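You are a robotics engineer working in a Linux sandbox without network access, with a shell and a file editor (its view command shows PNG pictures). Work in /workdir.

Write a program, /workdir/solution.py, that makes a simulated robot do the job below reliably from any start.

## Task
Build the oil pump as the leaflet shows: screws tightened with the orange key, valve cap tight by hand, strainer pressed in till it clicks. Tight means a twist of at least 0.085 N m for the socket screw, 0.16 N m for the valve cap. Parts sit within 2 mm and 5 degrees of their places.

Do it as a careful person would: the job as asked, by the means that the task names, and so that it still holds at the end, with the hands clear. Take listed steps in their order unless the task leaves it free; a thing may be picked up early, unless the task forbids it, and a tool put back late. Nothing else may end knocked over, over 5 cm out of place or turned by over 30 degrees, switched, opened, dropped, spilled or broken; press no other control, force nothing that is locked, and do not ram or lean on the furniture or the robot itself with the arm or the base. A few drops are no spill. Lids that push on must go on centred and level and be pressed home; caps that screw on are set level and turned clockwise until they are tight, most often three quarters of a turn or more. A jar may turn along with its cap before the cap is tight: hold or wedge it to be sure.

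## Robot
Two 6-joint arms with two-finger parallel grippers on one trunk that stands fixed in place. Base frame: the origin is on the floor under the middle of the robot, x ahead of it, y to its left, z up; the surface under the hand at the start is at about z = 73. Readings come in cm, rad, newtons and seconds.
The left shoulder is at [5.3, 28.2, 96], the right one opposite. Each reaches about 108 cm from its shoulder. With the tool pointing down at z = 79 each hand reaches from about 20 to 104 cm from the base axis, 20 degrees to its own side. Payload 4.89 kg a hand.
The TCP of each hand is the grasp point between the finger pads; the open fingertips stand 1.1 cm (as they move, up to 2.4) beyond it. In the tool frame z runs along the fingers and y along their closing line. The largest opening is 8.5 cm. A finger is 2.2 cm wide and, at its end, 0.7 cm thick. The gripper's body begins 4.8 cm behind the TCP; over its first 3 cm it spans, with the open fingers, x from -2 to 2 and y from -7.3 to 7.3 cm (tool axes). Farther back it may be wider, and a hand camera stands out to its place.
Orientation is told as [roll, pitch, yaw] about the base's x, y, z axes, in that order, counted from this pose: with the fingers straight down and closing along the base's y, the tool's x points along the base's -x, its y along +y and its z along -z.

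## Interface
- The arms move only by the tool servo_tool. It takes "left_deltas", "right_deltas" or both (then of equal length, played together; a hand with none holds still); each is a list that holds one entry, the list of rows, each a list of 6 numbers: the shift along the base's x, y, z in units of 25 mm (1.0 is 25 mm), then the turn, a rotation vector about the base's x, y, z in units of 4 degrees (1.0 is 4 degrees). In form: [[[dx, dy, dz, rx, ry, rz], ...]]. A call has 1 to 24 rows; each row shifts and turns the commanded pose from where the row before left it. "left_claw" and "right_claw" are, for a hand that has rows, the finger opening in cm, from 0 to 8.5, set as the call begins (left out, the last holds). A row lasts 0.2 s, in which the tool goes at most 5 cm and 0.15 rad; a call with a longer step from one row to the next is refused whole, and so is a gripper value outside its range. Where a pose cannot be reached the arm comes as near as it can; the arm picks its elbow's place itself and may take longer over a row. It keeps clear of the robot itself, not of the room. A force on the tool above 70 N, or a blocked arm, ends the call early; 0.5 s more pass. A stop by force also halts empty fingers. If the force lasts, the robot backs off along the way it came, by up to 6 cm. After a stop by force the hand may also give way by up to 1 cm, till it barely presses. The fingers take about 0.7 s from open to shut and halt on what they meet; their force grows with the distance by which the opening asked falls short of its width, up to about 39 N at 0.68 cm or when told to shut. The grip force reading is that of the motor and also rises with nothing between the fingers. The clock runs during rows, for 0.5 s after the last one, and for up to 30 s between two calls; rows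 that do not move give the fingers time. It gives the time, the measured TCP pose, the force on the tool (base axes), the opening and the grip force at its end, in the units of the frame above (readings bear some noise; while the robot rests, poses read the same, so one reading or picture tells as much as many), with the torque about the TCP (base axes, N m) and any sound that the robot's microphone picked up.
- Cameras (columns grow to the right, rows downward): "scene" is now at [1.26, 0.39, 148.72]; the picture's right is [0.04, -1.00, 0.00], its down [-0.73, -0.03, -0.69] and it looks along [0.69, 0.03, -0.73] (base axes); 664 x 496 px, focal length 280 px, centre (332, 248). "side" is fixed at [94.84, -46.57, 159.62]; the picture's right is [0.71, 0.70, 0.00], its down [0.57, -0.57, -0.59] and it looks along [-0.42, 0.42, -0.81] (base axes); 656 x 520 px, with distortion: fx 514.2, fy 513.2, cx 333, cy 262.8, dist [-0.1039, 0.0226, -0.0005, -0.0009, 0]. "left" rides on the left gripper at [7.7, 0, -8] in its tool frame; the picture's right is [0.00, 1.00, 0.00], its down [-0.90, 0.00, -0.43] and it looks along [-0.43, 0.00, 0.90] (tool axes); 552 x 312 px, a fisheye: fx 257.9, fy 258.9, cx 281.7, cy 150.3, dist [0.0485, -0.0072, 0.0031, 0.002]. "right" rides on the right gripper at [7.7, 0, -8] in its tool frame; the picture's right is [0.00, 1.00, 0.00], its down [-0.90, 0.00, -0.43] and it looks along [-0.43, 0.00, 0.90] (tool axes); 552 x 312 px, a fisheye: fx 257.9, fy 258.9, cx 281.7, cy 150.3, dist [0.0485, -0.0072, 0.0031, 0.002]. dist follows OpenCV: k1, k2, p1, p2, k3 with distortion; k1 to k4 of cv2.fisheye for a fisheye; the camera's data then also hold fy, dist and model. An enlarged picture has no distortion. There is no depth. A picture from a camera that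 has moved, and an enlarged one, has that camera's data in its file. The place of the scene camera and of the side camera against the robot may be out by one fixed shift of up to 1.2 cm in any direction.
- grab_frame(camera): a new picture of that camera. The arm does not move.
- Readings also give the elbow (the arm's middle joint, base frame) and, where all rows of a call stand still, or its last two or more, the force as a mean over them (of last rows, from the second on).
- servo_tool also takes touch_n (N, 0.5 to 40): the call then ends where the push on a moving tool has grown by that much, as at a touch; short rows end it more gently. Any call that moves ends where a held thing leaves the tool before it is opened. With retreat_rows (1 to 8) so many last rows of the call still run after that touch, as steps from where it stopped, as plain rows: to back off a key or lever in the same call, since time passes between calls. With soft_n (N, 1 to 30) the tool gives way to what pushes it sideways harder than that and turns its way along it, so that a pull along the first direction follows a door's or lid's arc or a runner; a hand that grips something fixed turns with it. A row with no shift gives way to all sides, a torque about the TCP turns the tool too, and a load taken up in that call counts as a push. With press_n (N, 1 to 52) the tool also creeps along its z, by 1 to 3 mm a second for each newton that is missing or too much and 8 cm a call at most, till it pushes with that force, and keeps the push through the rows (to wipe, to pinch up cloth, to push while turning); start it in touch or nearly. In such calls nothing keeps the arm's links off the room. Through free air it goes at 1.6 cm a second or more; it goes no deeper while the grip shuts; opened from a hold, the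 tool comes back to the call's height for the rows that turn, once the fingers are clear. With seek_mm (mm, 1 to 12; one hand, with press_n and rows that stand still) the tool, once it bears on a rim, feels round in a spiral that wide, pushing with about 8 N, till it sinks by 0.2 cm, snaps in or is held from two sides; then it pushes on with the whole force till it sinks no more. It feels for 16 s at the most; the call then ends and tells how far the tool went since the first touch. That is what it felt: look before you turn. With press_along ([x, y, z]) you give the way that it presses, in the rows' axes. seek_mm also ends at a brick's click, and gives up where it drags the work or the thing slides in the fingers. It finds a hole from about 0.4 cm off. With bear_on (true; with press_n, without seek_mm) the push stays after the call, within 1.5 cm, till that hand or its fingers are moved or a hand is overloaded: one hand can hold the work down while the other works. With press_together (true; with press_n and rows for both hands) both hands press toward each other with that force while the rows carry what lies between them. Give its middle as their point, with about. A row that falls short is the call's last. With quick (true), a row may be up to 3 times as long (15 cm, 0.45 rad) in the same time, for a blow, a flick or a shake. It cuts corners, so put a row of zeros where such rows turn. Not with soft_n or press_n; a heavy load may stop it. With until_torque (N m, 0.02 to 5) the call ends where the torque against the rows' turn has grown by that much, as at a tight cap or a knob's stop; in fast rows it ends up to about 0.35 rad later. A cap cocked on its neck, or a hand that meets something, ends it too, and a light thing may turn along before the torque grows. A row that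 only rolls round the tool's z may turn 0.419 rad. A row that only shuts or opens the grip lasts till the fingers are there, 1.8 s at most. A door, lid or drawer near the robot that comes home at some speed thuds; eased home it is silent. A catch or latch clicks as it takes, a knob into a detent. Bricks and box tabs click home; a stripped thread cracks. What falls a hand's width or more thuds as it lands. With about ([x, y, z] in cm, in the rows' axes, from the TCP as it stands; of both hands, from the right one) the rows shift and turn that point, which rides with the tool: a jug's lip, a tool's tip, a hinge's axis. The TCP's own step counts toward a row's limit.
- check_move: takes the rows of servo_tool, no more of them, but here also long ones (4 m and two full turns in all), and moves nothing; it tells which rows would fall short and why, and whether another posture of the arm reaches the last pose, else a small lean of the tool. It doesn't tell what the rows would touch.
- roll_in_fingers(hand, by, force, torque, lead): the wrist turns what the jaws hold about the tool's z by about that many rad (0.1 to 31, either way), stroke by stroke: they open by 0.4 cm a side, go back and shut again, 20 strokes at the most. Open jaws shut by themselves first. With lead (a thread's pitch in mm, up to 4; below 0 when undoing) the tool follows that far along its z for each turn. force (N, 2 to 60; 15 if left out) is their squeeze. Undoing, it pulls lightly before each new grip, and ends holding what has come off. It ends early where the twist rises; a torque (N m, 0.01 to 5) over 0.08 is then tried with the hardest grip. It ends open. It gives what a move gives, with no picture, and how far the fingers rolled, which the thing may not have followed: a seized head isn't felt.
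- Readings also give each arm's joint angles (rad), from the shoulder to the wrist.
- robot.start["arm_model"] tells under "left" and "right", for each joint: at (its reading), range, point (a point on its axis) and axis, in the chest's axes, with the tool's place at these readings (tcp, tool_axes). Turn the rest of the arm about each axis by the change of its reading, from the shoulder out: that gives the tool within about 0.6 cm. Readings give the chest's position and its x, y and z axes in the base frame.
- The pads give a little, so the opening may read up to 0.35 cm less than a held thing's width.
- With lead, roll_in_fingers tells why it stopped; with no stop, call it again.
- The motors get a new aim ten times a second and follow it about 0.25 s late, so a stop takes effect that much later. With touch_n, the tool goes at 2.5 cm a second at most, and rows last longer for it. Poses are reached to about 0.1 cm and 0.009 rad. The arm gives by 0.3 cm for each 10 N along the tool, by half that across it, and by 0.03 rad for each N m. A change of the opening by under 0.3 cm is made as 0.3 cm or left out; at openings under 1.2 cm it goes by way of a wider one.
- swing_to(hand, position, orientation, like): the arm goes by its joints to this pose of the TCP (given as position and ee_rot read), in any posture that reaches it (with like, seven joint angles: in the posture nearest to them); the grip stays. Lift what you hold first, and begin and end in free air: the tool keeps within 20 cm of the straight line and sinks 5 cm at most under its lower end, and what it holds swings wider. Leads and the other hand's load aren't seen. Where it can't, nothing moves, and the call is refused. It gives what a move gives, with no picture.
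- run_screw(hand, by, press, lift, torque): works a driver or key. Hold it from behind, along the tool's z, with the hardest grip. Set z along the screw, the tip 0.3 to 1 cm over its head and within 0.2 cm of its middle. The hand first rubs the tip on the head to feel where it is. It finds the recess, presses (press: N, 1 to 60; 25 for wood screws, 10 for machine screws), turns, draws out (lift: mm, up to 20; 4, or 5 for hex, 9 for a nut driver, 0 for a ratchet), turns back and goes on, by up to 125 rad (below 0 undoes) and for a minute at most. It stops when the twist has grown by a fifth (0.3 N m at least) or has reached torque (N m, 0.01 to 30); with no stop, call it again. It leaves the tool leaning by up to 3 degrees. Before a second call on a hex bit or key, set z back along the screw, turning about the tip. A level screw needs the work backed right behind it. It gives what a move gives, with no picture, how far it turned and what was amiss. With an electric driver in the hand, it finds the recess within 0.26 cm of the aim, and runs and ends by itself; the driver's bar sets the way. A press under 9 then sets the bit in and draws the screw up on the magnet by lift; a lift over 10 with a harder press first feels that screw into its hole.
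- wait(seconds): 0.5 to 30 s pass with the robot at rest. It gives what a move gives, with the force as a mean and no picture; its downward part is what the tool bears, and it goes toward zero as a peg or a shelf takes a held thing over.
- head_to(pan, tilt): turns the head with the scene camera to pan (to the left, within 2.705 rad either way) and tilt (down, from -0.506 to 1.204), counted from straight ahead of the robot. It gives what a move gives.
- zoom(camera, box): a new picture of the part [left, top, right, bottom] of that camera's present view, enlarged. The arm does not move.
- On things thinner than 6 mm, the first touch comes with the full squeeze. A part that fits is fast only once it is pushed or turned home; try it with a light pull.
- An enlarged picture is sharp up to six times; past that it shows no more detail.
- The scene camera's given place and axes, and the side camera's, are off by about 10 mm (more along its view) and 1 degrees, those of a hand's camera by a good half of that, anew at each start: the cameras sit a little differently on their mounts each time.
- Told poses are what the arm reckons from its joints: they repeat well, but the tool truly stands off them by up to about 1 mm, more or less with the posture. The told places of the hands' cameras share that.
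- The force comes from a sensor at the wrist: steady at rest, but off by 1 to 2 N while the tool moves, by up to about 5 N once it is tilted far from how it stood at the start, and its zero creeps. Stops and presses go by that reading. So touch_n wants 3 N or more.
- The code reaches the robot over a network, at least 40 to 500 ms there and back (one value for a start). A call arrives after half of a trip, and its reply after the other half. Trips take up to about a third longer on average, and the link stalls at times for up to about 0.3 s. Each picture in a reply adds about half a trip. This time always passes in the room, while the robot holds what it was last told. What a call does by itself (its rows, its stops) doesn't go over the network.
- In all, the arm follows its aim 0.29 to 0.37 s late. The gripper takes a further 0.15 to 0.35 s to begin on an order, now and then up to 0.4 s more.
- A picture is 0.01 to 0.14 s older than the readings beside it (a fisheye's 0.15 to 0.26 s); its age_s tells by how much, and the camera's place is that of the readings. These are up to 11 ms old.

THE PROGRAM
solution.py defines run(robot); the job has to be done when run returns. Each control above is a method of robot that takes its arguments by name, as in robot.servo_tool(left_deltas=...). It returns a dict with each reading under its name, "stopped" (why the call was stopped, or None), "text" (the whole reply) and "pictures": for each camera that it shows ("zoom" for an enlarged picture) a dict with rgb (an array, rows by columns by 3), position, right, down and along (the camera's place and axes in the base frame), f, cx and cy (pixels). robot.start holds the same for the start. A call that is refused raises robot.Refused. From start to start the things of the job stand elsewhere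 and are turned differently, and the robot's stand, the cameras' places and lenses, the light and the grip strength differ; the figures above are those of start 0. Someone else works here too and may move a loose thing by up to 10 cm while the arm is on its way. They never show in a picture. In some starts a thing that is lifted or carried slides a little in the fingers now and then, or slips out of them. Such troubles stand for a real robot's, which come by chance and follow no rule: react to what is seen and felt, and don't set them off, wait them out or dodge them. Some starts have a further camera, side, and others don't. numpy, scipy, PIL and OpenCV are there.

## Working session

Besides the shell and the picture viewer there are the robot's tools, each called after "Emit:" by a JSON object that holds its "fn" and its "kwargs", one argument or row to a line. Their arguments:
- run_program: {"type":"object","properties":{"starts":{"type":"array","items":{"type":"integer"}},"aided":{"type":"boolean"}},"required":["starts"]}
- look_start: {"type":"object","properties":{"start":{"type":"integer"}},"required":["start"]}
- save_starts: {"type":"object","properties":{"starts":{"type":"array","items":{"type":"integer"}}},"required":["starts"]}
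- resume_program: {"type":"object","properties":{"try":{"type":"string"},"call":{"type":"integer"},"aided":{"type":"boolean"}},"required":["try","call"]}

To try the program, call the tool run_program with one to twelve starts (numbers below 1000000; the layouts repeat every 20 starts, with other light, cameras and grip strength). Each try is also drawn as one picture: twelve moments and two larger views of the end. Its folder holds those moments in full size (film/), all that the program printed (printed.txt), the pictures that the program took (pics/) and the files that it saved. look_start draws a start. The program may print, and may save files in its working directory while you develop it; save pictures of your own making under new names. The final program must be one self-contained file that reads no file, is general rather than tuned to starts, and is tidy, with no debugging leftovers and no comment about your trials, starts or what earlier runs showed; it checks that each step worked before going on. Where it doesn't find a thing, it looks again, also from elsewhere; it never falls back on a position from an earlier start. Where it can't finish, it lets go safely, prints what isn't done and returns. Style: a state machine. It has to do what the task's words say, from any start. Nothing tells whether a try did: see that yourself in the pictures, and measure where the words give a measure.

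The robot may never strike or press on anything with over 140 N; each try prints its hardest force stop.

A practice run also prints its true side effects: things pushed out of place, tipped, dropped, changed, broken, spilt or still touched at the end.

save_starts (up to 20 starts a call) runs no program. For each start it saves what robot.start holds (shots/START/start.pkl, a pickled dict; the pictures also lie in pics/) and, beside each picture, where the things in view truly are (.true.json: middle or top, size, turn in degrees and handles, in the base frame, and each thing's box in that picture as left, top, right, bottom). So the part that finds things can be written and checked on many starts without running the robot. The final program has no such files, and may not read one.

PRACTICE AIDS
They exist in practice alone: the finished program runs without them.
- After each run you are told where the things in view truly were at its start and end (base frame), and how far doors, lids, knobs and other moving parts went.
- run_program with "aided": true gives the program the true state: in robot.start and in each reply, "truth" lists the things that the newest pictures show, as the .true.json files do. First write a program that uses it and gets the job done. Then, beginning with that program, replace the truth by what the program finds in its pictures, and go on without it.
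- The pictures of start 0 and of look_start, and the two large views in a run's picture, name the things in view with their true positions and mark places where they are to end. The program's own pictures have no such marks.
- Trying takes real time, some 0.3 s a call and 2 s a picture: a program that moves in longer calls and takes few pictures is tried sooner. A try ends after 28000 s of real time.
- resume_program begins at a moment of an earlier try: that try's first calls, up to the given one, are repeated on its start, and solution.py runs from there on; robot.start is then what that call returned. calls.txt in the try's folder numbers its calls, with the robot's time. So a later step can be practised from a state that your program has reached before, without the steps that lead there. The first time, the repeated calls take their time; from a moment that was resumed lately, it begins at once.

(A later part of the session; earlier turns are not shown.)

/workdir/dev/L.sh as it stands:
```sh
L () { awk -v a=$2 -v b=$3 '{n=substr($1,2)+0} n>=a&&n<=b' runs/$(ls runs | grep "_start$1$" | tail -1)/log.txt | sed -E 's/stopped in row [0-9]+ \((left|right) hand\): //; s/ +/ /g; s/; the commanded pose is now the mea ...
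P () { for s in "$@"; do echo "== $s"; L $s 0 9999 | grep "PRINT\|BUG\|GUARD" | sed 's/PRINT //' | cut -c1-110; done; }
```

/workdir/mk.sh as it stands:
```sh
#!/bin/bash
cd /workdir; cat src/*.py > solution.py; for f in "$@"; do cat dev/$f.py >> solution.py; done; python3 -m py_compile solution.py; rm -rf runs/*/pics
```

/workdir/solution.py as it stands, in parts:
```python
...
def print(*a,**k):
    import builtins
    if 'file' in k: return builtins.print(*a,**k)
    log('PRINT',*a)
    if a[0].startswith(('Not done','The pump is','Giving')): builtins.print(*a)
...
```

Emit:
{"fn": "run_program", "kwargs": {
  "starts": [20,27,29,32,33,31,34,38,24,35],
  "aided": true
}}

```text
start 20: the program ran to its end; ended at 245 s after 139 calls; force stops 0; side effects: none; picture: runs/017_start20/film.png
truly, at the start (base frame, cm): oil pump middle [67.0, -1.5, 76.0], turned -90.0 degrees; long-shafted pump gear middle [62.7, 21.2, 77.1], turned 131.0 degrees; short-shafted pump gear middle [68.4, 40.9, 74.6], turned -164.0 degrees; locating pin middle [57.8, -22.1, 74.2], turned 164.0 degrees; locating pin middle [84.5, -20.8, 74.2], turned -145.0 degrees; pump cover middle [76.4, -18.1, 75.3], turned -143.0 degrees; relief plunger middle [82.0, 23.7, 76.1], turned 108.0 degrees; relief spring middle [80.1, 14.4, 75.5], turned 42.0 degrees; socket screw middle [57.4, -28.3, 73.4], turned -118.0 degrees; socket screw middle [67.5, -34.1, 74.3], turned 39.0 degrees; socket screw middle [60.1, -38.5, 74.3], turned 126.0 degrees; valve cap middle [79.2, 18.8, 75.2], turned -146.0 degrees; oil strainer middle [77.1, 35.0, 75.9], turned 12.0 degrees; t-handled hex key middle [75.0, -34.0, 79.0], turned -90.0 degrees; pump gear parts board middle [71.0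, 23.7, 74.0], turned -94.0 degrees; pump cover parts board middle [71.0, -27.0, 75.4], turned -90.0 degrees
truly, at the end (base frame, cm): oil pump middle [67.0, -1.5, 76.0], turned -90.0 degrees; long-shafted pump gear middle [67.0, 0.0, 78.2], turned 118.0 degrees; short-shafted pump gear middle [67.0, -3.0, 77.1], turned -63.0 degrees; locating pin middle [57.8, -22.1, 74.2], turned 164.0 degrees; locating pin middle [84.5, -20.8, 74.2], turned -145.0 degrees; pump cover middle [76.4, -18.1, 75.3], turned -143.0 degrees; relief plunger middle [82.0, 23.7, 76.1], turned 108.0 degrees; relief spring middle [80.1, 14.4, 75.5], turned 42.0 degrees; socket screw middle [57.4, -28.3, 73.4], turned -118.0 degrees; socket screw middle [67.5, -34.1, 74.3], turned 39.0 degrees; socket screw middle [60.1, -38.5, 74.3], turned 126.0 degrees; valve cap middle [79.2, 18.8, 75.2], turned -146.0 degrees; oil strainer middle [77.1, 35.0, 75.9], turned 12.0 degrees; pump cover parts board middle [71.0, -27.0, 75.4], turned -90.0 degrees; oil pump leaflet middle [95.3, 4.0, 86.3], turned -90.0 degrees; pump gear parts board middle [71.0, 23.7, 74.0], turned -94.0 degrees
Not done: guard at short gear BEGIN_STEP

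start 27: the program ran to its end; ended at 261 s after 163 calls; force stops 0; side effects: none; picture: runs/017_start27/film.png
truly, at the start (base frame, cm): oil pump middle [59.7, -7.3, 76.0], turned 59.0 degrees; long-shafted pump gear middle [50.0, 19.9, 77.1], turned -63.0 degrees; short-shafted pump gear middle [57.4, 33.7, 75.1], turned 174.0 degrees; locating pin middle [59.2, -22.7, 75.1], turned -150.0 degrees; locating pin middle [61.6, -28.9, 75.1], turned -179.0 degrees; pump cover middle [70.6, -28.9, 74.9], turned -164.0 degrees; relief plunger middle [68.7, 30.4, 76.1], turned -27.0 degrees; relief spring middle [62.7, 29.3, 75.5], turned -56.0 degrees; socket screw middle [59.2, -30.5, 74.3], turned 140.0 degrees; socket screw middle [59.2, -38.7, 74.3], turned 161.0 degrees; socket screw middle [62.2, -39.8, 74.3], turned 59.0 degrees; valve cap middle [72.3, 10.0, 75.2], turned -19.0 degrees; oil strainer middle [75.5, 21.6, 74.6], turned 123.0 degrees; t-handled hex key middle [65.7, -39.4, 79.0], turned -86.0 degrees; pump gear parts board middle [61.5, 18.1, 74.0], turned -91.0 degrees; pump cover parts board middle [61.2, -32.7, 75.4], turned -86.0 degrees
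truly, at the end (base frame, cm): oil pump middle [59.7, -7.3, 76.0], turned 59.0 degrees; long-shafted pump gear middle [59.0, -8.6, 78.2], turned -86.0 degrees; short-shafted pump gear middle [60.5, -6.0, 77.1], turned -135.0 degrees; locating pin middle [59.2, -22.7, 75.1], turned -150.0 degrees; locating pin middle [61.6, -28.9, 75.1], turned -179.0 degrees; pump cover middle [70.6, -28.9, 74.9], turned -164.0 degrees; relief plunger middle [68.7, 30.4, 76.1], turned -27.0 degrees; relief spring middle [62.7, 29.3, 75.5], turned -56.0 degrees; socket screw middle [59.2, -30.5, 74.3], turned 140.0 degrees; socket screw middle [59.2, -38.7, 74.3], turned 161.0 degrees; socket screw middle [62.2, -39.8, 74.3], turned 59.0 degrees; valve cap middle [72.3, 10.0, 75.2], turned -19.0 degrees; oil strainer middle [75.5, 21.6, 74.6], turned 124.0 degrees; oil pump leaflet middle [87.0, -6.5, 86.3], turned -90.0 degrees; pump gear parts board middle [61.5, 18.1, 74.0], turned -91.0 degrees; pump cover parts board middle [61.2, -32.7, 75.4], turned -86.0 degrees
Not done: guard at short gear BEGIN_STEP

start 29: the program ran to its end; ended at 226 s after 130 calls; force stops 0; side effects: none; picture: runs/017_start29/film.png
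truly, at the start (base frame, cm): oil pump middle [54.3, 1.1, 76.0], turned -166.0 degrees; long-shafted pump gear middle [71.7, 35.0, 77.1], turned 69.0 degrees; short-shafted pump gear middle [71.3, 21.2, 76.0], turned 45.0 degrees; locating pin middle [61.9, -34.3, 75.1], turned -103.0 degrees; locating pin middle [60.7, -26.6, 75.1], turned 6.0 degrees; pump cover middle [66.4, -19.9, 75.2], turned 8.0 degrees; relief plunger middle [54.6, 37.4, 76.1], turned -101.0 degrees; relief spring middle [67.7, 16.5, 75.5], turned -74.0 degrees; socket screw middle [48.5, -19.0, 73.9], turned -174.0 degrees; socket screw middle [47.2, -25.3, 73.4], turned -128.0 degrees; socket screw middle [53.2, -36.7, 73.4], turned -80.0 degrees; valve cap middle [70.0, 27.2, 75.2], turned 81.0 degrees; oil strainer middle [62.7, 39.2, 75.9], turned 79.0 degrees; t-handled hex key middle [65.0, -29.0, 79.0], turned -90.0 degrees; pump gear parts board middle [61.1, 27.8, 74.0], turned -98.0 degrees; yellow test lead middle [60.3, -43.0, 73.3]
truly, at the end (base frame, cm): oil pump middle [54.3, 1.1, 76.0], turned -166.0 degrees; long-shafted pump gear middle [55.8, 1.5, 78.2], turned 28.0 degrees; short-shafted pump gear middle [52.8, 0.8, 77.1], turned 53.0 degrees; locating pin middle [61.9, -34.3, 75.1], turned -103.0 degrees; locating pin middle [60.7, -26.6, 75.1], turned 6.0 degrees; pump cover middle [66.4, -19.9, 75.2], turned 8.0 degrees; relief plunger middle [54.6, 37.4, 76.1], turned -101.0 degrees; relief spring middle [67.7, 16.5, 75.5], turned -74.0 degrees; socket screw middle [48.5, -19.0, 73.9], turned -174.0 degrees; socket screw middle [47.2, -25.3, 73.4], turned -128.0 degrees; socket screw middle [53.2, -36.7, 73.4], turned -80.0 degrees; valve cap middle [70.0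, 27.2, 75.2], turned 81.0 degrees; oil strainer middle [62.7, 39.2, 75.9], turned 79.0 degrees; pump cover parts board middle [61.0, -22.0, 75.4], turned -90.0 degrees; pump gear parts board middle [61.1, 27.8, 74.0], turned -98.0 degrees; t-handled hex key middle [65.0, -29.0, 79.0], turned -90.0 degrees
Not done: guard at short gear BEGIN_STEP

start 32: the program ran to its end; ended at 193 s after 121 calls; force stops 0; side effects: none; picture: runs/017_start32/film.png
truly, at the start (base frame, cm): oil pump middle [63.9, 10.5, 76.0], turned -90.0 degrees; long-shafted pump gear middle [60.2, 24.9, 77.1], turned 123.0 degrees; short-shafted pump gear middle [78.4, 34.4, 76.0], turned 151.0 degrees; locating pin middle [69.3, -2.0, 74.2], turned -82.0 degrees; locating pin middle [69.8, -15.7, 75.1], turned 17.0 degrees; pump cover middle [79.1, -7.5, 75.0], turned 123.0 degrees; relief plunger middle [67.5, 37.6, 76.1], turned -77.0 degrees; relief spring middle [76.8, 19.6, 73.5], turned -176.0 degrees; socket screw middle [57.6, -15.5, 73.4], turned 139.0 degrees; socket screw middle [66.4, -25.5, 74.3], turned -84.0 degrees; socket screw middle [69.9, -26.8, 74.3], turned 151.0 degrees; valve cap middle [84.3, 38.7, 74.8], turned -86.0 degrees; oil strainer middle [69.2, 45.0, 75.9], turned -171.0 degrees; t-handled hex key middle [75.0, -24.0, 79.0], turned -90.0 degrees; pump gear parts board middle [71.0, 34.0, 74.0], turned -90.0 degrees; pump cover parts board middle [71.0, -17.0, 75.4], turned -90.0 degrees
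truly, at the end (base frame, cm): oil pump middle [63.9, 10.5, 76.0], turned -90.0 degrees; long-shafted pump gear middle [63.9, 12.0, 78.2], turned 107.0 degrees; short-shafted pump gear middle [63.9, 9.0, 77.1], turned 56.0 degrees; locating pin middle [69.3, -2.0, 74.2], turned -82.0 degrees; locating pin middle [69.8, -15.7, 75.1], turned 17.0 degrees; pump cover middle [79.1, -7.5, 75.0], turned 123.0 degrees; relief plunger middle [67.5, 37.6, 76.1], turned -77.0 degrees; relief spring middle [76.8, 19.6, 73.5], turned -176.0 degrees; socket screw middle [57.6, -15.5, 73.4], turned 139.0 degrees; socket screw middle [66.4, -25.5, 74.3], turned -84.0 degrees; socket screw middle [69.9, -26.8, 74.3], turned 151.0 degrees; valve cap middle [84.3, 38.7, 74.8], turned -86.0 degrees; oil strainer middle [69.2, 45.0, 75.9], turned -172.0 degrees; pump gear parts board middle [71.0, 34.0, 74.0], turned -90.0 degrees; pump cover parts board middle [71.0, -17.0, 75.4], turned -90.0 degrees; oil pump leaflet middle [95.4, 9.3, 86.3], turned -91.0 degrees
Not done: guard at short gear BEGIN_STEP

start 33: the program ran to its end; ended at 292 s after 154 calls; force stops 0; side effects: none; picture: runs/017_start33/film.png
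truly, at the start (base frame, cm): oil pump middle [51.9, -5.7, 76.0], turned 25.0 degrees; long-shafted pump gear middle [64.9, 38.8, 74.5], turned -133.0 degrees; short-shafted pump gear middle [77.9, 17.9, 74.6], turned 141.0 degrees; locating pin middle [69.5, -46.3, 74.2], turned -31.0 degrees; locating pin middle [51.5, -43.2, 75.1], turned -103.0 degrees; pump cover middle [52.1, -21.7, 75.1], turned 49.0 degrees; relief plunger middle [58.0, 10.8, 76.1], turned 150.0 degrees; relief spring middle [61.6, 7.7, 75.5], turned 50.0 degrees; socket screw middle [51.2, -33.7, 74.3], turned -25.0 degrees; socket screw middle [50.5, -37.4, 74.3], turned -65.0 degrees; socket screw middle [57.2, -41.3, 74.3], turned 83.0 degrees; valve cap middle [66.8, 9.4, 75.2], turned 47.0 degrees; oil strainer middle [65.7, 19.6, 75.9], turned 143.0 degrees; t-handled hex key middle [65.0, -39.0, 79.0], turned -90.0 degrees; yellow test lead middle [60.3, -53.0, 73.3]; pump cover parts board middle [61.0, -32.0, 75.4], turned -90.0 degrees
truly, at the end (base frame, cm): oil pump middle [51.9, -5.7, 76.0], turned 25.0 degrees; long-shafted pump gear middle [50.5, -6.3, 78.2], turned -140.0 degrees; short-shafted pump gear middle [53.3, -5.1, 77.1], turned -48.0 degrees; locating pin middle [69.5, -46.3, 74.2], turned -31.0 degrees; locating pin middle [51.5, -43.2, 75.1], turned -103.0 degrees; pump cover middle [52.1, -21.7, 75.1], turned 49.0 degrees; relief plunger middle [58.0, 10.8, 76.1], turned 150.0 degrees; relief spring middle [61.6, 7.7, 75.5], turned 50.0 degrees; socket screw middle [51.2, -33.7, 74.3], turned -25.0 degrees; socket screw middle [50.5, -37.4, 74.3], turned -65.0 degrees; socket screw middle [57.2, -41.3, 74.3], turned 83.0 degrees; valve cap middle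 [66.8, 9.4, 75.2], turned 47.0 degrees; oil strainer middle [65.7, 19.6, 75.9], turned 143.0 degrees; pump gear parts board middle [61.6, 19.8, 74.0], turned -94.0 degrees; pump cover parts board middle [61.0, -32.0, 75.4], turned -90.0 degrees; oil pump leaflet middle [86.7, -11.4, 86.3], turned -92.0 degrees
Not done: guard at short gear BEGIN_STEP

start 31: the program ran to its end; ended at 180 s after 117 calls; force stops 0; side effects: none; picture: runs/017_start31/film.png
truly, at the start (base frame, cm): oil pump middle [66.9, 9.4, 76.0], turned 71.0 degrees; long-shafted pump gear middle [73.9, 37.7, 77.1], turned 173.0 degrees; short-shafted pump gear middle [84.6, 26.4, 76.0], turned 12.0 degrees; locating pin middle [67.1, -7.5, 75.1], turned 153.0 degrees; locating pin middle [74.9, -18.6, 75.1], turned 48.0 degrees; pump cover middle [80.7, -7.0, 75.2], turned 17.0 degrees; relief plunger middle [72.7, 45.5, 76.1], turned 21.0 degrees; relief spring middle [64.8, 42.6, 75.5], turned -144.0 degrees; socket screw middle [73.3, -12.7, 74.3], turned 80.0 degrees; socket screw middle [76.9, -24.7, 74.3], turned -39.0 degrees; socket screw middle [62.9, -30.1, 73.4], turned 93.0 degrees; valve cap middle [86.1, 40.4, 75.2], turned -15.0 degrees; oil strainer middle [85.2, 48.1, 75.9], turned 174.0 degrees; t-handled hex key middle [82.1, -23.1, 79.0], turned -86.0 degrees; pump cover parts board middle [77.6, -16.4, 75.4], turned -86.0 degrees; yellow test lead middle [75.3, -38.0, 73.3]
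truly, at the end (base frame, cm): oil pump middle [66.9, 9.4, 76.0], turned 71.0 degrees; long-shafted pump gear middle [66.4, 8.0, 78.2], turned 162.0 degrees; short-shafted pump gear middle [67.4, 10.9, 77.1], turned 70.0 degrees; locating pin middle [67.1, -7.5, 75.1], turned 153.0 degrees; locating pin middle [74.9, -18.6, 75.1], turned 48.0 degrees; pump cover middle [80.7, -7.0, 75.2], turned 17.0 degrees; relief plunger middle [72.7, 45.5, 76.1], turned 21.0 degrees; relief spring middle [64.8, 42.6, 75.5], turned -144.0 degrees; socket screw middle [73.3, -12.7, 74.3], turned 80.0 degrees; socket screw middle [76.9, -24.7, 74.3], turned -39.0 degrees; socket screw middle [62.9, -30.1, 73.4], turned 93.0 degrees; valve cap middle [86.1, 40.4, 75.2], turned -15.0 degrees; oil strainer middle [85.2, 48.1, 75.9], turned 174.0 degrees; pump gear parts board middle [76.5, 36.5, 74.0], turned -90.0 degrees; pump cover parts board middle [77.6, -16.4, 75.4], turned -86.0 degrees; oil pump leaflet middle [102.0, 8.5, 86.3], turned -90.0 degrees
Not done: guard at short gear BEGIN_STEP

start 34: the program ran to its end; ended at 229 s after 111 calls; force stops 0; side effects: none; picture: runs/017_start34/film.png
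truly, at the start (base frame, cm): oil pump middle [69.6, 3.1, 76.0], turned 13.0 degrees; long-shafted pump gear middle [68.6, 30.6, 77.1], turned 111.0 degrees; short-shafted pump gear middle [64.2, 14.6, 75.1], turned -121.0 degrees; locating pin middle [57.6, -27.4, 74.2], turned 109.0 degrees; locating pin middle [69.4, -31.4, 75.1], turned 174.0 degrees; pump cover middle [80.0, -18.3, 75.0], turned 17.0 degrees; relief plunger middle [68.0, 22.7, 76.1], turned -16.0 degrees; relief spring middle [70.4, 14.8, 74.6], turned -166.0 degrees; socket screw middle [71.1, -18.7, 74.3], turned -130.0 degrees; socket screw middle [69.6, -25.4, 74.3], turned 102.0 degrees; socket screw middle [72.1, -29.1, 74.3], turned -48.0 degrees; valve cap middle [84.4, 29.9, 74.5], turned 89.0 degrees; oil strainer middle [73.5, 41.5, 75.9], turned -19.0 degrees; pump gear parts board middle [69.5, 30.5, 74.0], turned -86.0 degrees; t-handled hex key middle [75.0, -29.0, 79.0], turned -90.0 degrees; pump cover parts board middle [71.0, -22.0, 75.4], turned -90.0 degrees
truly, at the end (base frame, cm): oil pump middle [69.6, 3.1, 76.0], turned 13.0 degrees; long-shafted pump gear middle [68.1, 2.8, 78.2], turned 83.0 degrees; short-shafted pump gear middle [71.1, 3.4, 77.1], turned -113.0 degrees; locating pin middle [57.6, -27.4, 74.2], turned 109.0 degrees; locating pin middle [69.4, -31.4, 75.1], turned 174.0 degrees; pump cover middle [80.0, -18.3, 75.0], turned 17.0 degrees; relief plunger middle [68.0, 22.7, 76.1], turned -16.0 degrees; relief spring middle [70.4, 14.8, 74.6], turned -166.0 degrees; socket screw middle [71.1, -18.7, 74.3], turned -130.0 degrees; socket screw middle [69.6, -25.4, 74.3], turned 102.0 degrees; socket screw middle [72.1, -29.1, 74.3], turned -48.0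 degrees; valve cap middle [84.4, 29.9, 74.5], turned 89.0 degrees; oil strainer middle [73.5, 41.5, 75.9], turned -19.0 degrees; oil pump leaflet middle [96.5, 3.5, 86.3], turned -90.0 degrees; pump cover parts board middle [71.0, -22.0, 75.4], turned -90.0 degrees; pump gear parts board middle [69.5, 30.5, 74.0], turned -86.0 degrees
Not done: guard at short gear BEGIN_STEP

start 38: the program ran to its end; ended at 300 s after 194 calls; force stops 0; side effects: none; picture: runs/017_start38/film.png
truly, at the start (base frame, cm): oil pump middle [59.8, 4.1, 76.0], turned 33.0 degrees; long-shafted pump gear middle [55.6, 34.7, 77.1], turned -13.0 degrees; short-shafted pump gear middle [52.9, 21.8, 75.1], turned -83.0 degrees; locating pin middle [53.3, -35.3, 74.2], turned -84.0 degrees; locating pin middle [63.9, -12.5, 75.1], turned -101.0 degrees; pump cover middle [74.3, -19.3, 75.1], turned -148.0 degrees; relief plunger middle [56.3, 43.1, 75.2], turned 154.0 degrees; relief spring middle [74.2, 14.1, 74.6], turned 82.0 degrees; socket screw middle [50.6, -21.3, 73.4], turned 126.0 degrees; socket screw middle [56.7, -29.0, 74.3], turned -7.0 degrees; socket screw middle [56.3, -31.9, 74.3], turned -4.0 degrees; valve cap middle [77.3, 32.4, 75.2], turned 17.0 degrees; oil strainer middle [67.1, 38.5, 75.9], turned -169.0 degrees; t-handled hex key middle [70.0, -29.0, 79.0], turned -90.0 degrees; pump gear parts board middle [66.0, 29.0, 74.0], turned -90.0 degrees; pump cover parts board middle [66.0, -22.0, 75.4], turned -90.0 degrees
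truly, at the end (base frame, cm): oil pump middle [59.8, 4.1, 76.0], turned 33.0 degrees; long-shafted pump gear middle [58.5, 3.3, 78.2], turned -45.0 degrees; short-shafted pump gear middle [61.1, 4.9, 77.1], turned -89.0 degrees; locating pin middle [53.3, -35.3, 74.2], turned -84.0 degrees; locating pin middle [63.9, -12.5, 75.1], turned -101.0 degrees; pump cover middle [74.3, -19.3, 75.1], turned -148.0 degrees; relief plunger middle [56.3, 43.1, 75.2], turned 154.0 degrees; relief spring middle [74.2, 14.1, 74.6], turned 82.0 degrees; socket screw middle [50.6, -21.3, 73.4], turned 126.0 degrees; socket screw middle [56.7, -29.0, 74.3], turned -7.0 degrees; socket screw middle [56.3, -31.9, 74.3], turned -4.0 degrees; valve cap middle [77.3, 32.4, 75.2], turned 17.0 degrees; oil strainer middle [67.1, 38.5, 75.9], turned -169.0 degrees; pump gear parts board middle [66.0, 29.0, 74.0], turned -90.0 degrees; pump cover parts board middle [66.0, -22.0, 75.4], turned -90.0 degrees; oil pump leaflet middle [91.0, -0.4, 86.3], turned -90.0 degrees
Not done: guard at short gear BEGIN_STEP

start 24: the program ran to its end; ended at 181 s after 116 calls; force stops 0; side effects: none; picture: runs/017_start24/film.png
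truly, at the start (base frame, cm): oil pump middle [63.1, 7.1, 76.0], turned -169.0 degrees; long-shafted pump gear middle [79.4, 38.5, 77.1], turned -158.0 degrees; short-shafted pump gear middle [66.5, 48.2, 75.1], turned 15.0 degrees; locating pin middle [57.9, -16.5, 74.2], turned 108.0 degrees; locating pin middle [77.9, -2.7, 74.2], turned -90.0 degrees; pump cover middle [60.3, -9.6, 74.8], turned -9.0 degrees; relief plunger middle [76.9, 48.9, 73.5], turned 154.0 degrees; relief spring middle [73.4, 47.8, 73.5], turned 0.0 degrees; socket screw middle [68.5, -15.2, 74.3], turned -12.0 degrees; socket screw middle [65.3, -19.8, 74.3], turned 17.0 degrees; socket screw middle [70.8, -24.6, 74.3], turned -148.0 degrees; valve cap middle [79.4, 28.2, 75.2], turned 18.0 degrees; oil strainer middle [69.2, 32.7, 75.9], turned 104.0 degrees; t-handled hex key middle [75.0, -24.0, 79.0], turned -90.0 degrees; pump cover parts board middle [71.0, -17.0, 75.4], turned -90.0 degrees; pump gear parts board middle [68.4, 33.3, 74.0], turned -89.0 degrees
truly, at the end (base frame, cm): oil pump middle [63.1, 7.1, 76.0], turned -169.0 degrees; long-shafted pump gear middle [64.6, 7.4, 78.2], turned 178.0 degrees; short-shafted pump gear middle [61.6, 6.8, 77.1], turned 7.0 degrees; locating pin middle [57.9, -16.5, 74.2], turned 108.0 degrees; locating pin middle [77.9, -2.7, 74.2], turned -90.0 degrees; pump cover middle [60.3, -9.6, 74.8], turned -9.0 degrees; relief plunger middle [76.9, 48.9, 73.5], turned 154.0 degrees; relief spring middle [73.4, 47.8, 73.5], turned 0.0 degrees; socket screw middle [68.5, -15.2, 74.3], turned -12.0 degrees; socket screw middle [65.3, -19.8, 74.3], turned 17.0 degrees; socket screw middle [70.8, -24.6, 74.3], turned -148.0 degrees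; valve cap middle [79.4, 28.2, 75.2], turned 18.0 degrees; oil strainer middle [69.2, 32.7, 75.9], turned 104.0 degrees; pump cover parts board middle [71.0, -17.0, 75.4], turned -90.0 degrees; pump gear parts board middle [68.4, 33.3, 74.0], turned -89.0 degrees; t-handled hex key middle [75.0, -24.0, 79.0], turned -90.0 degrees
Not done: guard at short gear BEGIN_STEP

start 35: the program ran to its end; ended at 219 s after 111 calls; force stops 0; side effects: none; picture: runs/017_start35/film.png
truly, at the start (base frame, cm): oil pump middle [67.0, -1.5, 76.0], turned -90.0 degrees; long-shafted pump gear middle [57.7, 17.6, 76.2], turned 86.0 degrees; short-shafted pump gear middle [75.0, 33.2, 76.0], turned 70.0 degrees; locating pin middle [76.7, -40.8, 74.2], turned -63.0 degrees; locating pin middle [68.9, -18.8, 75.1], turned 172.0 degrees; pump cover middle [79.7, -21.4, 75.0], turned 38.0 degrees; relief plunger middle [68.4, 22.5, 76.1], turned 44.0 degrees; relief spring middle [84.1, 20.1, 74.6], turned -99.0 degrees; socket screw middle [70.5, -23.4, 74.3], turned 12.0 degrees; socket screw middle [61.1, -31.8, 74.3], turned -24.0 degrees; socket screw middle [60.7, -37.0, 74.3], turned -106.0 degrees; valve cap middle [76.2, 22.4, 75.2], turned -63.0 degrees; oil strainer middle [82.2, 27.5, 75.9], turned -169.0 degrees; t-handled hex key middle [75.0, -34.0, 79.0], turned -90.0 degrees; pump cover parts board middle [71.0, -27.0, 75.4], turned -90.0 degrees; yellow test lead middle [70.3, -48.0, 73.3]
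truly, at the end (base frame, cm): oil pump middle [67.0, -1.5, 76.0], turned -90.0 degrees; long-shafted pump gear middle [67.0, 0.0, 78.2], turned 70.0 degrees; short-shafted pump gear middle [67.0, -3.0, 77.1], turned -12.0 degrees; locating pin middle [76.7, -40.8, 74.2], turned -63.0 degrees; locating pin middle [68.9, -18.8, 75.1], turned 172.0 degrees; pump cover middle [79.7, -21.4, 75.0], turned 38.0 degrees; relief plunger middle [68.4, 22.5, 76.1], turned 44.0 degrees; relief spring middle [84.1, 20.1, 74.6], turned -99.0 degrees; socket screw middle [70.5, -23.4, 74.3], turned 12.0 degrees; socket screw middle [61.1, -31.8, 74.3], turned -24.0 degrees; socket screw middle [60.7, -37.0, 74.3], turned -106.0 degrees; valve cap middle [76.2, 22.4, 75.2], turned -63.0 degrees; oil strainer middle [82.2, 27.5, 75.9], turned -169.0 degrees; pump cover parts board middle [71.0, -27.0, 75.4], turned -90.0 degrees; pump gear parts board middle [71.0, 24.0, 74.0], turned -90.0 degrees; oil pump leaflet middle [96.6, 5.0, 86.3], turned -89.0 degrees
Not done: guard at short gear BEGIN_STEP
```

```bash
cd /workdir; for d in runs/017_*; do echo -n "$(basename $d): "; awk '/## short gear/{p=1} /GUARD/{p=0} p' $d/log.txt | grep "sinks\|seek_mm\|PRINT\|## short gear FIT" | sed -E 's/.*seek_mm.*/S/; s/.*FIT.*/F/; s/.*PRINT.*/|/; s/.*sinks.* +(-?[0-9.]+) *\]$/\1/' | tr '\n' ' '; echo; done; . dev/L.sh; W=125 L 38 95 194 | grep "sinks\|press_n\|PRINT\|examine\|choose_grip\|close_on\|look_at"
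```

```text
017_start20: F 1.47 1.49 -0.05 
017_start24: F 1.66 0.05 
017_start27: F 1.51 1.26 1.4 1.3 1.48 0.91 | F -0.15 
017_start29: F 1.47 1.61 1.4 1.54 0.04 
017_start31: F 1.83 0.32 
017_start32: F 1.42 1.37 -0.09 
017_start33: F 0. 
017_start34: F 0.06 
017_start35: F 0.02 
017_start38: | F 1.5 1.48 0.99 | F 1.63 1.59 0.12 
[99 159] close_on left 1.20 T [ 0.05 -0. 5.27] [ 0. 0. -1.]
[100 161] PRINT short gear: the load has slipped from the left hand
[121 182] examine short gear 14 0.94 [52.98 21.75 75.1 ] ax[-0. -0. 1.] 0
[121 182] choose_grip left TOP w 1.20 open 2.40 lean 0 worth 0.00
[127 193] close_on left 1.20 T [ 0. -0. 5.3] [ 0. 0. -1.]
[130 198] look_at_base True [-0. 0.05]
[131 198] look_at_load 0.05 [-0.05 0.01 -0.01] 0deg
[133 202] look_at_base True [ 0.03 -0.03]
[134 202] look_at_load 0.04 [-0. -0.04 -0.01] 0deg
[137 210] sinks False [0.06 0.01 1.5 ]
[141 216] sinks False [0.04 0. 1.48]
[145 225] sinks True [ 0.08 -0.07 0.99]
[146 226] < servo l {'press_n': 6} [61.17, 4.91, 81.22] [-0.2, 0.4, 5.0] 
[149 231] look_at_base True [-0.02 -0. ]
[157 240] PRINT short gear: the part is not at its place
[164 248] examine short gear 15 0.96 [61.2 4.94 78.04] ax[0.11 0.03 0.99] 0
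[164 248] choose_grip left TOP w 1.20 open 2.40 lean 7 worth 0.00
[170 260] close_on left 1.20 T [ 0.03 -0. 5.25] [ 0. 0. -1.]
[173 264] look_at_base True [-0.04 0.02]
[174 264] look_at_load 0.02 [-0. -0.01 -0.01] 0deg
[176 267] look_at_base True [0.02 0.01]
[177 267] look_at_load 0.02 [-0.02 -0.01 -0.01] 0deg
[180 275] sinks False [-0.02 0. 1.63]
[184 282] sinks False [ 0.02 -0.02 1.59]
[189 294] sinks True [ 0.05 -0.03 0.12]
[190 295] < servo l {'press_n': 6} [61.18, 4.94, 80.3] [-0.2, 0.4, 4.8] 
[193 300] look_at_base True [ 0.01 -0.05]
[194 300] PRINT Not done: guard at short gear BEGIN_STEP
```

```bash
cd /workdir; ./mk.sh; sed -n 1,60p src/a_geometry.py; python3 - <<'E'
import ast,re,collections
s=open('/workdir/solution.py').read(); t=ast.parse(s)
words=collections.Counter(re.findall(r'[A-Za-z_]\w*',s))
for n in ast.walk(t):
    if isinstance(n,(ast.FunctionDef,ast.ClassDef)) and words[n.name]<2 and not n.name.startswith('__') and n.name.upper() not in words: print('unused def',n.name)
    if isinstance(n,(ast.Import,ast.ImportFrom)):
        for a in n.names:
            if words[(a.asname or a.name).split('.')[0]]<2: print('unused import',a.name)
    if isinstance(n,ast.FunctionDef):
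        names=collections.Counter(x.id for x in ast.walk(n) if isinstance(x,ast.Name) and isinstance(x.ctx,ast.Load))
        for x in ast.walk(n):
            if isinstance(x,ast.Name) and isinstance(x.ctx,ast.Store) and not names[x.id] and x.id!='_': print('unused local',n.name,x.id)
        for a in n.args.args:
            if not names[a.arg] and a.arg!='self': print('unused arg',n.name,a.arg)
    if isinstance(n,ast.Attribute) and isinstance(n.ctx,ast.Store) and words[n.attr]<2: print('unused attr',n.attr)
for n in t.body:
    if isinstance(n,ast.Assign):
        for x in ast.walk(n):
            if isinstance(x,ast.Name) and isinstance(x.ctx,ast.Store) and words[x.id]<2: print('unused const',x.id)
print(len(s.splitlines()),max(map(len,s.splitlines())),sum(len(l)>120 for l in s.splitlines()))
print([l.strip() for l in s.splitlines() if '#' in l and '----' not in l]); print(re.findall(r'.*(?:open\(|truth|pickle|print\().*',s))
E
```

```text
"""Builds the oil pump of the leaflet with two arms and their hand cameras.

Lengths are in cm, angles in rad, forces in N. A pose is a 4 x 4 matrix in the
base frame. Each part's own z axis points the way that is up in the finished
pump, and its origin lies in the middle of its lower end.
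"""
import collections
import contextlib
import copy
import enum
import functools
import itertools

import cv2
import numpy as np
from numpy.lib.stride_tricks import sliding_window_view
from scipy import ndimage
from scipy.spatial.transform import Rotation

X, Y, Z = np.eye(3)


class Setback(Exception):
    """Something did not work out; the message says how."""


class NotFound(Setback):
    """A part is nowhere on the table."""


class NoWay(Setback):
    """An arm cannot get to where it should."""


class NoTurn(Setback):
    """The key does not turn a screw."""


class BaseMoved(Setback):
    """The pump, or the key's post, has to be found anew."""


# ------------------------------------------------------------------ geometry

def unit(v):
    v = np.asarray(v, float)
    return v / np.maximum(np.linalg.norm(v, axis=-1, keepdims=True), 1e-12)


def rot(vector):
    return Rotation.from_rotvec(vector).as_matrix()


def rotvec(matrix):
    return Rotation.from_matrix(matrix).as_rotvec()


def pose(axes=None, origin=(0, 0, 0)):
    T = np.eye(4)
    if axes is not None:
unused arg flanks eye
unused arg flanks step
unused arg edges step
unused arg receiving_grips giver
2522 131 22
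["# Each stuff's log(red / green) and log(blue / green), counted from the mat's, and how widely these scatter.", 'except Exception as trouble:  # whatever goes wrong, the hands have to end safely']
['        print(f\'{self.step.title if self.step else "looking round"}: {trouble}\')', "        print(f'Giving up: {reason}')", "        print('Not done: ' + ', '.join(step.title for step in self.undone) if self.undone else 'The pump is built.')"]
```

```bash
cd /workdir; awk 'length>120{print FILENAME":"FNR": "$0}' src/*.py; sed -n 60,335p src/a_geometry.py; sed -n 1,10p src/c_vision.py
```

```text
src/c_vision.py:36:             odds = {name: (1 + (((red - green - u) / du) ** 2 + ((blue - green - v) / dv) ** 2) / 6) ** -4 / (du * dv) ** 0.5
src/d_arm.py:117:         return pose(Rotation.from_euler('xyz', self.reading('ee_rot')).as_matrix() @ HAND_DOWN, self.reading('position'))
src/d_arm.py:211:         whole = View(lens['rgb'], self.pose @ self.camera, lens['f'], (lens['cx'], lens['cy']), self.white, lens['dist'])
src/e_search.py:25:         self.windows = {name: sliding_window_view(cv2.GaussianBlur(np.float32(image * clear), (0, 0), 0.7), (size, size))
src/e_search.py:88:         if len(best) < keep and all((angle(body.axis, other.axis) if shape.round else turn_between(body.T, other.T)) > 0.5
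src/e_search.py:139:         evidence, body = best_fit([body, *scan(shape, views, centre, span, ground, odd=True, keep=6)], views, slack, blockers)
src/f_bench.py:238:                     options.append((T, unit(eye - target), far / 30 + 2 * hidden + 0.3 * (abs(yaw) + abs(pitch) + abs(roll))))
src/f_bench.py:251:         spares = sorted((option for option in options if all(option is not other for other in trio)), key=lambda option: option[2])
src/f_bench.py:317:         table = Block((min(along[0], x - 35), x + 38), (min(across[0], y - 55) - 1, across[-1] + 1), (TABLE_TOP - 4, TABLE_TOP))
src/g_grips.py:109:                 T = pinch(high - low, spot + closing * (low + high) / 2, rot(lean * closing) @ -Z, closing, depth, across)
src/g_grips.py:139:         caught = (np.abs(x) < PAD_HALF_WIDTH + 0.1) & (np.abs(y) < grip.opening / 2 + 0.8) & (z < fingertip(grip.width) + 0.25)
src/h_finder.py:46:                 and not any(other.shape is body.shape and np.linalg.norm((other.middle - body.middle) * (1, 1, 0.4)) < 0.65
src/h_finder.py:72:                    for level, x, y in itertools.product(self.levels(body), aside, aside) if abs(level - body.bottom) < 1.3]
src/h_finder.py:126:         evidence, body = recognise(kind.shape, views, guess.middle, 0.4 * kind.shape.reach + 0.4, ground, blockers, [guess])
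src/h_finder.py:152:                  if not any(other is kind and np.linalg.norm(place - body.middle) < 0.8 for other, place in self.decoys)]
src/i_hands.py:76:         play = max((0.6, 1.0, 1.4), key=lambda play: min(self.bench.room(arm, arm.pose, wanted + play), 0.2) + 0.01 * play)
src/i_hands.py:114:                     yield cost + 3 * short + 0.5 * (quarter % 2) + 0.05 * abs(taker.spin(grip.T)) - 2 * min(between, 0.25), grip
src/i_hands.py:128:                     plans += [(effort + cost, T) for cost, _ in self.receiving_grips(taker, giver, kind, load.at(T @ load.T), T)]
src/i_hands.py:150:         posts = [bench.vantage(taker, middle, [up * np.cos(off) + side * np.sin(off) for off in (0.9, 0.7, 0.5)], grip.T)
src/i_hands.py:164:         load, _ = fit(load, [*views, last, last], 0.1, [giver.fingers.at(pose())], give=(0.1, 0.2, 0.2, 0.01, 0.03, 0.01))
src/j_fitter.py:42:     *(Step(f'screw {n}', KINDS['screw'], Way.SLIDE, 'pump', at, 5.4, 4.55, 4.55, 0) for n, at in enumerate(SCREW_HOLES, 1)),
src/j_fitter.py:43:     *(Step(f'screw {n} tight', KINDS['key'], Way.DRIVE, 'pump', at, 6.5, 5.65, 5.65, 10) for n, at in enumerate(SCREW_HOLES, 1)),
    if axes is not None:
        T[:3, :3] = axes
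    T[:3, 3] = origin
    return T


def shift(x=0.0, y=0.0, z=0.0):
    return pose(origin=(x, y, z))


def inv(T):
    return pose(T[:3, :3].T, -T[:3, :3].T @ T[:3, 3])


def apply(T, points):
    return np.asarray(points, float) @ T[:3, :3].T + T[:3, 3]


def moved(T, by):
    return shift(*by) @ T


def turned(T, vector, about):
    """The pose T after a turn by the rotation vector about a point."""
    R = rot(vector)
    return pose(R, about - R @ about) @ T


def frame(z, x=X):
    """Axes with this z, and an x as near as can be to the given one."""
    z = unit(z)
    y = np.cross(z, x)
    y = unit(y if np.linalg.norm(y) > 1e-6 else np.cross(z, np.roll(x, 1)))
    return np.column_stack([np.cross(y, z), y, z])


def bearing(azimuth, tilt=np.pi / 2):
    """The direction that leans from the vertical by tilt, toward the azimuth."""
    return np.array([np.cos(azimuth) * np.sin(tilt), np.sin(azimuth) * np.sin(tilt), np.cos(tilt)])


def angle(a, b):
    return float(np.arccos(np.clip(unit(a) @ unit(b), -1, 1)))


def turn_between(a, b):
    """The angle by which two poses are turned against each other."""
    return float(np.arccos(np.clip((np.sum(a[:3, :3] * b[:3, :3]) - 1) / 2, -1, 1)))


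def halfway(a, b):
    step = inv(a) @ b
    return a @ pose(rot(rotvec(step[:3, :3]) / 2), step[:3, 3] / 2)


def heading(T):
    return float(np.arctan2(T[1, 0], T[0, 0]))


def spread(low, high, step):
    """The middles of equal pieces, at most step long, between low and high."""
    count = max(1, int(np.ceil((high - low) / step - 1e-9)))
    return low + (high - low) * (np.arange(count) + 0.5) / count


def grid(*axes):
    return np.stack(np.meshgrid(*axes, indexing='ij'), -1)


def arc(x, y, z, radius, step, first=0.0, last=2 * np.pi):
    """Points and tangents along a level circle."""
    a = spread(first, last, min(step / radius, 0.4))
    points = np.column_stack([x + radius * np.cos(a), y + radius * np.sin(a), np.full(len(a), z)])
    return points, np.column_stack([-np.sin(a), np.cos(a), 0 * a])


def segment(start, end, step):
    """Points and tangents along a straight edge."""
    start, way = np.asarray(start, float), np.subtract(end, start)
    length = np.linalg.norm(way)
    points = start + spread(0, length, step)[:, None] * way / length
    return points, np.tile(way / length, (len(points), 1))


def joined(pieces):
    return tuple(np.concatenate(column) for column in zip(*pieces))


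class Post:
    """An upright cylinder with bevelled ends."""

    def __init__(self, radius, z0, z1, stuff=None, bevel=(0.0, 0.0), at=(0.0, 0.0), edged=True):
        self.radius, self.z0, self.z1, self.stuff = radius, z0, z1, stuff
        self.bevel, self.at, self.edged = bevel, np.array(at, float), edged
        self.low = np.array([at[0] - radius, at[1] - radius, z0])
        self.high = np.array([at[0] + radius, at[1] + radius, z1])

    def distance(self, p):
        side = np.hypot(p[..., 0] - self.at[0], p[..., 1] - self.at[1]) - self.radius
        below, above = self.z0 - p[..., 2], p[..., 2] - self.z1
        end = np.maximum(below, above)
        d = np.where((side > 0) & (end > 0), np.hypot(side, end), np.maximum(side, end))
        if any(self.bevel):
            cut = np.maximum(below + self.bevel[0], above + self.bevel[1]) + side
            d = np.maximum(d, cut * 0.7071)
        return d

    def edges(self, step):
        rims = {(self.z0, self.radius - self.bevel[0]), (self.z0 + self.bevel[0], self.radius),
                (self.z1, self.radius - self.bevel[1]), (self.z1 - self.bevel[1], self.radius)}
        return [arc(*self.at, z, r, step) for z, r in sorted(rims)]

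    def flanks(self, eye, step):
        """The two lines along which the eye grazes the cylinder."""
        way = eye[:2] - self.at
        far = np.linalg.norm(way)
        if far < 1.05 * self.radius or far < 0.12 * abs(eye[2] - self.z1):
            return []
        lines = []
        for sign in (-1, 1):
            a = np.arctan2(way[1], way[0]) + sign * np.arccos(self.radius / far)
            x, y = self.at + self.radius * np.array([np.cos(a), np.sin(a)])
            lines.append(segment((x, y, self.z0 + self.bevel[0]), (x, y, self.z1 - self.bevel[1]), step))
        return lines

    def surface(self, step):
        inner = self.radius - max(self.bevel)
        low, high = self.z0 + self.bevel[0], self.z1 - self.bevel[1]
        rings = [(z, self.radius) for z in np.linspace(low, high, int((high - low) / step) + 2)]
        rings += [(z, r) for z in (self.z0, self.z1) for r in spread(0, inner, step)]
        return np.concatenate([arc(*self.at, z, r, step)[0] for z, r in rings])


class Block:
    """A box along the axes; its upright edges may be rounded."""

    def __init__(self, xs, ys, zs, stuff=None, corner=0.0, edged=True):
        self.low, self.high = np.array([xs, ys, zs], float).T
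        self.stuff, self.corner, self.edged = stuff, corner, edged

    def distance(self, p):
        q = np.abs(p - (self.low + self.high) / 2) - (self.high - self.low) / 2
        a, b, end = q[..., 0] + self.corner, q[..., 1] + self.corner, q[..., 2]
        side = np.where((a > 0) & (b > 0), np.hypot(a, b), np.maximum(a, b)) - self.corner
        return np.where((side > 0) & (end > 0), np.hypot(side, end), np.maximum(side, end))

    def edges(self, step):
        (x0, y0, z0), (x1, y1, z1), c = self.low, self.high, self.corner
        lines = [segment((x0 + c, y, z), (x1 - c, y, z), step) for y in (y0, y1) for z in (z0, z1)]
        lines += [segment((x, y0 + c, z), (x, y1 - c, z), step) for x in (x0, x1) for z in (z0, z1)]
        if not c:
            lines += [segment((x, y, z0), (x, y, z1), step) for x in (x0, x1) for y in (y0, y1)]
        return lines

    def flanks(self, eye, step):
        return []

    def surface(self, step):
        counts = np.ceil((self.high - self.low) / step).astype(int) + 1
        points = grid(*map(np.linspace, self.low, self.high, counts)).reshape(-1, 3)
        return points[((points == self.low) | (points == self.high)).any(1)]


class Bar(Block):
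    """A box with all its edges rounded."""

    def distance(self, p):
        q = np.abs(p - (self.low + self.high) / 2) - (self.high - self.low) / 2 + self.corner
        return np.linalg.norm(np.maximum(q, 0), axis=-1) + np.minimum(q.max(-1), 0) - self.corner

    def edges(self, step):
        return []

    def flanks(self, eye, step):
        core = Block(*zip(self.low + self.corner, self.high - self.corner))
        points, tangents = joined(core.edges(step))
        across = self.corner * unit(np.cross(tangents, points - eye))
        lines = [(points + across, tangents), (points - across, tangents)]
        return [(p[self.distance(p) > -1e-3], t[self.distance(p) > -1e-3]) for p, t in lines]


class Shape:
    """A rigid thing made of posts and blocks; marks are further edges on it, such as holes."""

    def __init__(self, solids, marks=(), step=0.2):
        self.solids, self.step = solids, step
        self.round = all(isinstance(s, Post) and not s.at.any() for s in solids)
        self.low = np.min([s.low for s in solids], 0)
        self.high = np.max([s.high for s in solids], 0)
        self.middle = (self.low + self.high) / 2
        self.reach = float(np.linalg.norm(self.high - self.low) / 2)
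        self.marks = list(marks)
        self._edges, self._surface, self._looks = None, {}, {}

    def distance(self, points):
        return np.minimum.reduce([s.distance(points) for s in self.solids])

    def surface(self, step):
        """Points on the outside."""
        if step not in self._surface:
            points = np.concatenate([s.surface(step) for s in self.solids])
            self._surface[step] = points[self.distance(points) > -1e-3]
        return self._surface[step]

    def hides(self, points, eye, margin=-0.012):
        """Which points lie behind this shape, seen from the eye."""
        way = unit(eye - points)
        with np.errstate(divide='ignore', invalid='ignore'):
            a, b = (self.low - 0.3 - points) / way, (self.high + 0.3 - points) / way
        enter = np.maximum(np.nanmax(np.minimum(a, b), 1), 0.03)
        leave = np.minimum(np.nanmin(np.maximum(a, b), 1), np.linalg.norm(eye - points, axis=1) - 2.5)
        hidden, crossing = np.zeros(len(points), bool), leave > enter
        if crossing.any():
            t = enter[crossing, None] + (leave - enter)[crossing, None] * np.linspace(0, 1, 26) ** 1.6
            samples = points[crossing, None] + t[..., None] * way[crossing, None]
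            hidden[crossing] = self.distance(samples).min(1) < margin
        return hidden

    def outline(self, eye):
        """Points and tangents of the edges that the eye sees."""
        edged = [s for s in self.solids if s.edged]
        if self._edges is None:
            self._edges = joined([e for s in edged for e in s.edges(self.step)] + self.marks)
        points, tangents = joined([self._edges] + [f for s in edged for f in s.flanks(eye, self.step)])
        seen = ~self.hides(points, eye)
        return points[seen], tangents[seen]

    def look(self, way):
        """How the shape looks from a direction: its outline, and by stuff the points on it and around it."""
        key = tuple(np.round(unit(way) * 9).astype(int))
        if key not in self._looks:
            axes, line = frame(key), np.linspace(-1, 1, 33) * self.reach
            rays = self.middle + grid(1.2 * line, 1.2 * line, -line).reshape(-1, len(line), 3) @ axes.T
            gaps = np.array([s.distance(rays) for s in self.solids])
            gap = gaps.min(0)
            first = np.arange(len(rays)), np.maximum(gap, 0).argmin(1)
            stuff = np.array([s.stuff for s in self.solids])[gaps.argmin(0)[first]]
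            nearest = gap.min(1) / self.reach
            on, around = nearest < -0.03, (nearest > 0.07) & (nearest < 0.18)
            patches = {name: (rays[first][on & (stuff == name)], rays[first][around & (stuff == name)])
                       for name in set(stuff[on])}
            self._looks[key] = self.outline(self.middle + 25 * axes[:, 2]), patches
        return self._looks[key]


class Body:
    """A shape at a pose."""

    def __init__(self, shape, T):
        self.shape, self.T = shape, T

    @property
    def middle(self):
        return apply(self.T, self.shape.middle)

    @property
    def axis(self):
        return self.T[:3, 2]

    @property
    def bottom(self):
        return float(apply(self.T, self.shape.surface(0.2))[:, 2].min())

    def at(self, T):
        return Body(self.shape, T)

    def distance(self, points):
        return self.shape.distance(apply(inv(self.T), points))

    def hides(self, points, eye, margin):
        back = inv(self.T)
        return self.shape.hides(apply(back, points), apply(back, eye), margin)


# -------------------------------------------------------------------- vision

# Each stuff's log(red / green) and log(blue / green), counted from the mat's, and how widely these scatter.
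HUES = {'mat': (0, 0, 0.04, 0.04), 'wood': (0.34, -0.23, 0.06, 0.08), 'shade': (0.46, -0.42, 0.07, 0.09),
        'blue': (-0.06, 0.25, 0.06, 0.07), 'steel': (0.14, 0.06, 0.055, 0.1), 'brass': (0.45, -0.95, 0.16, 0.25),
        'green': (-0.4, -0.22, 0.12, 0.1), 'red': (1.1, -0.08, 0.3, 0.13), 'orange': (0.9, -0.78, 0.1, 0.2),
        'yellow': (0.27, -1.25, 0.05, 0.25)}
```

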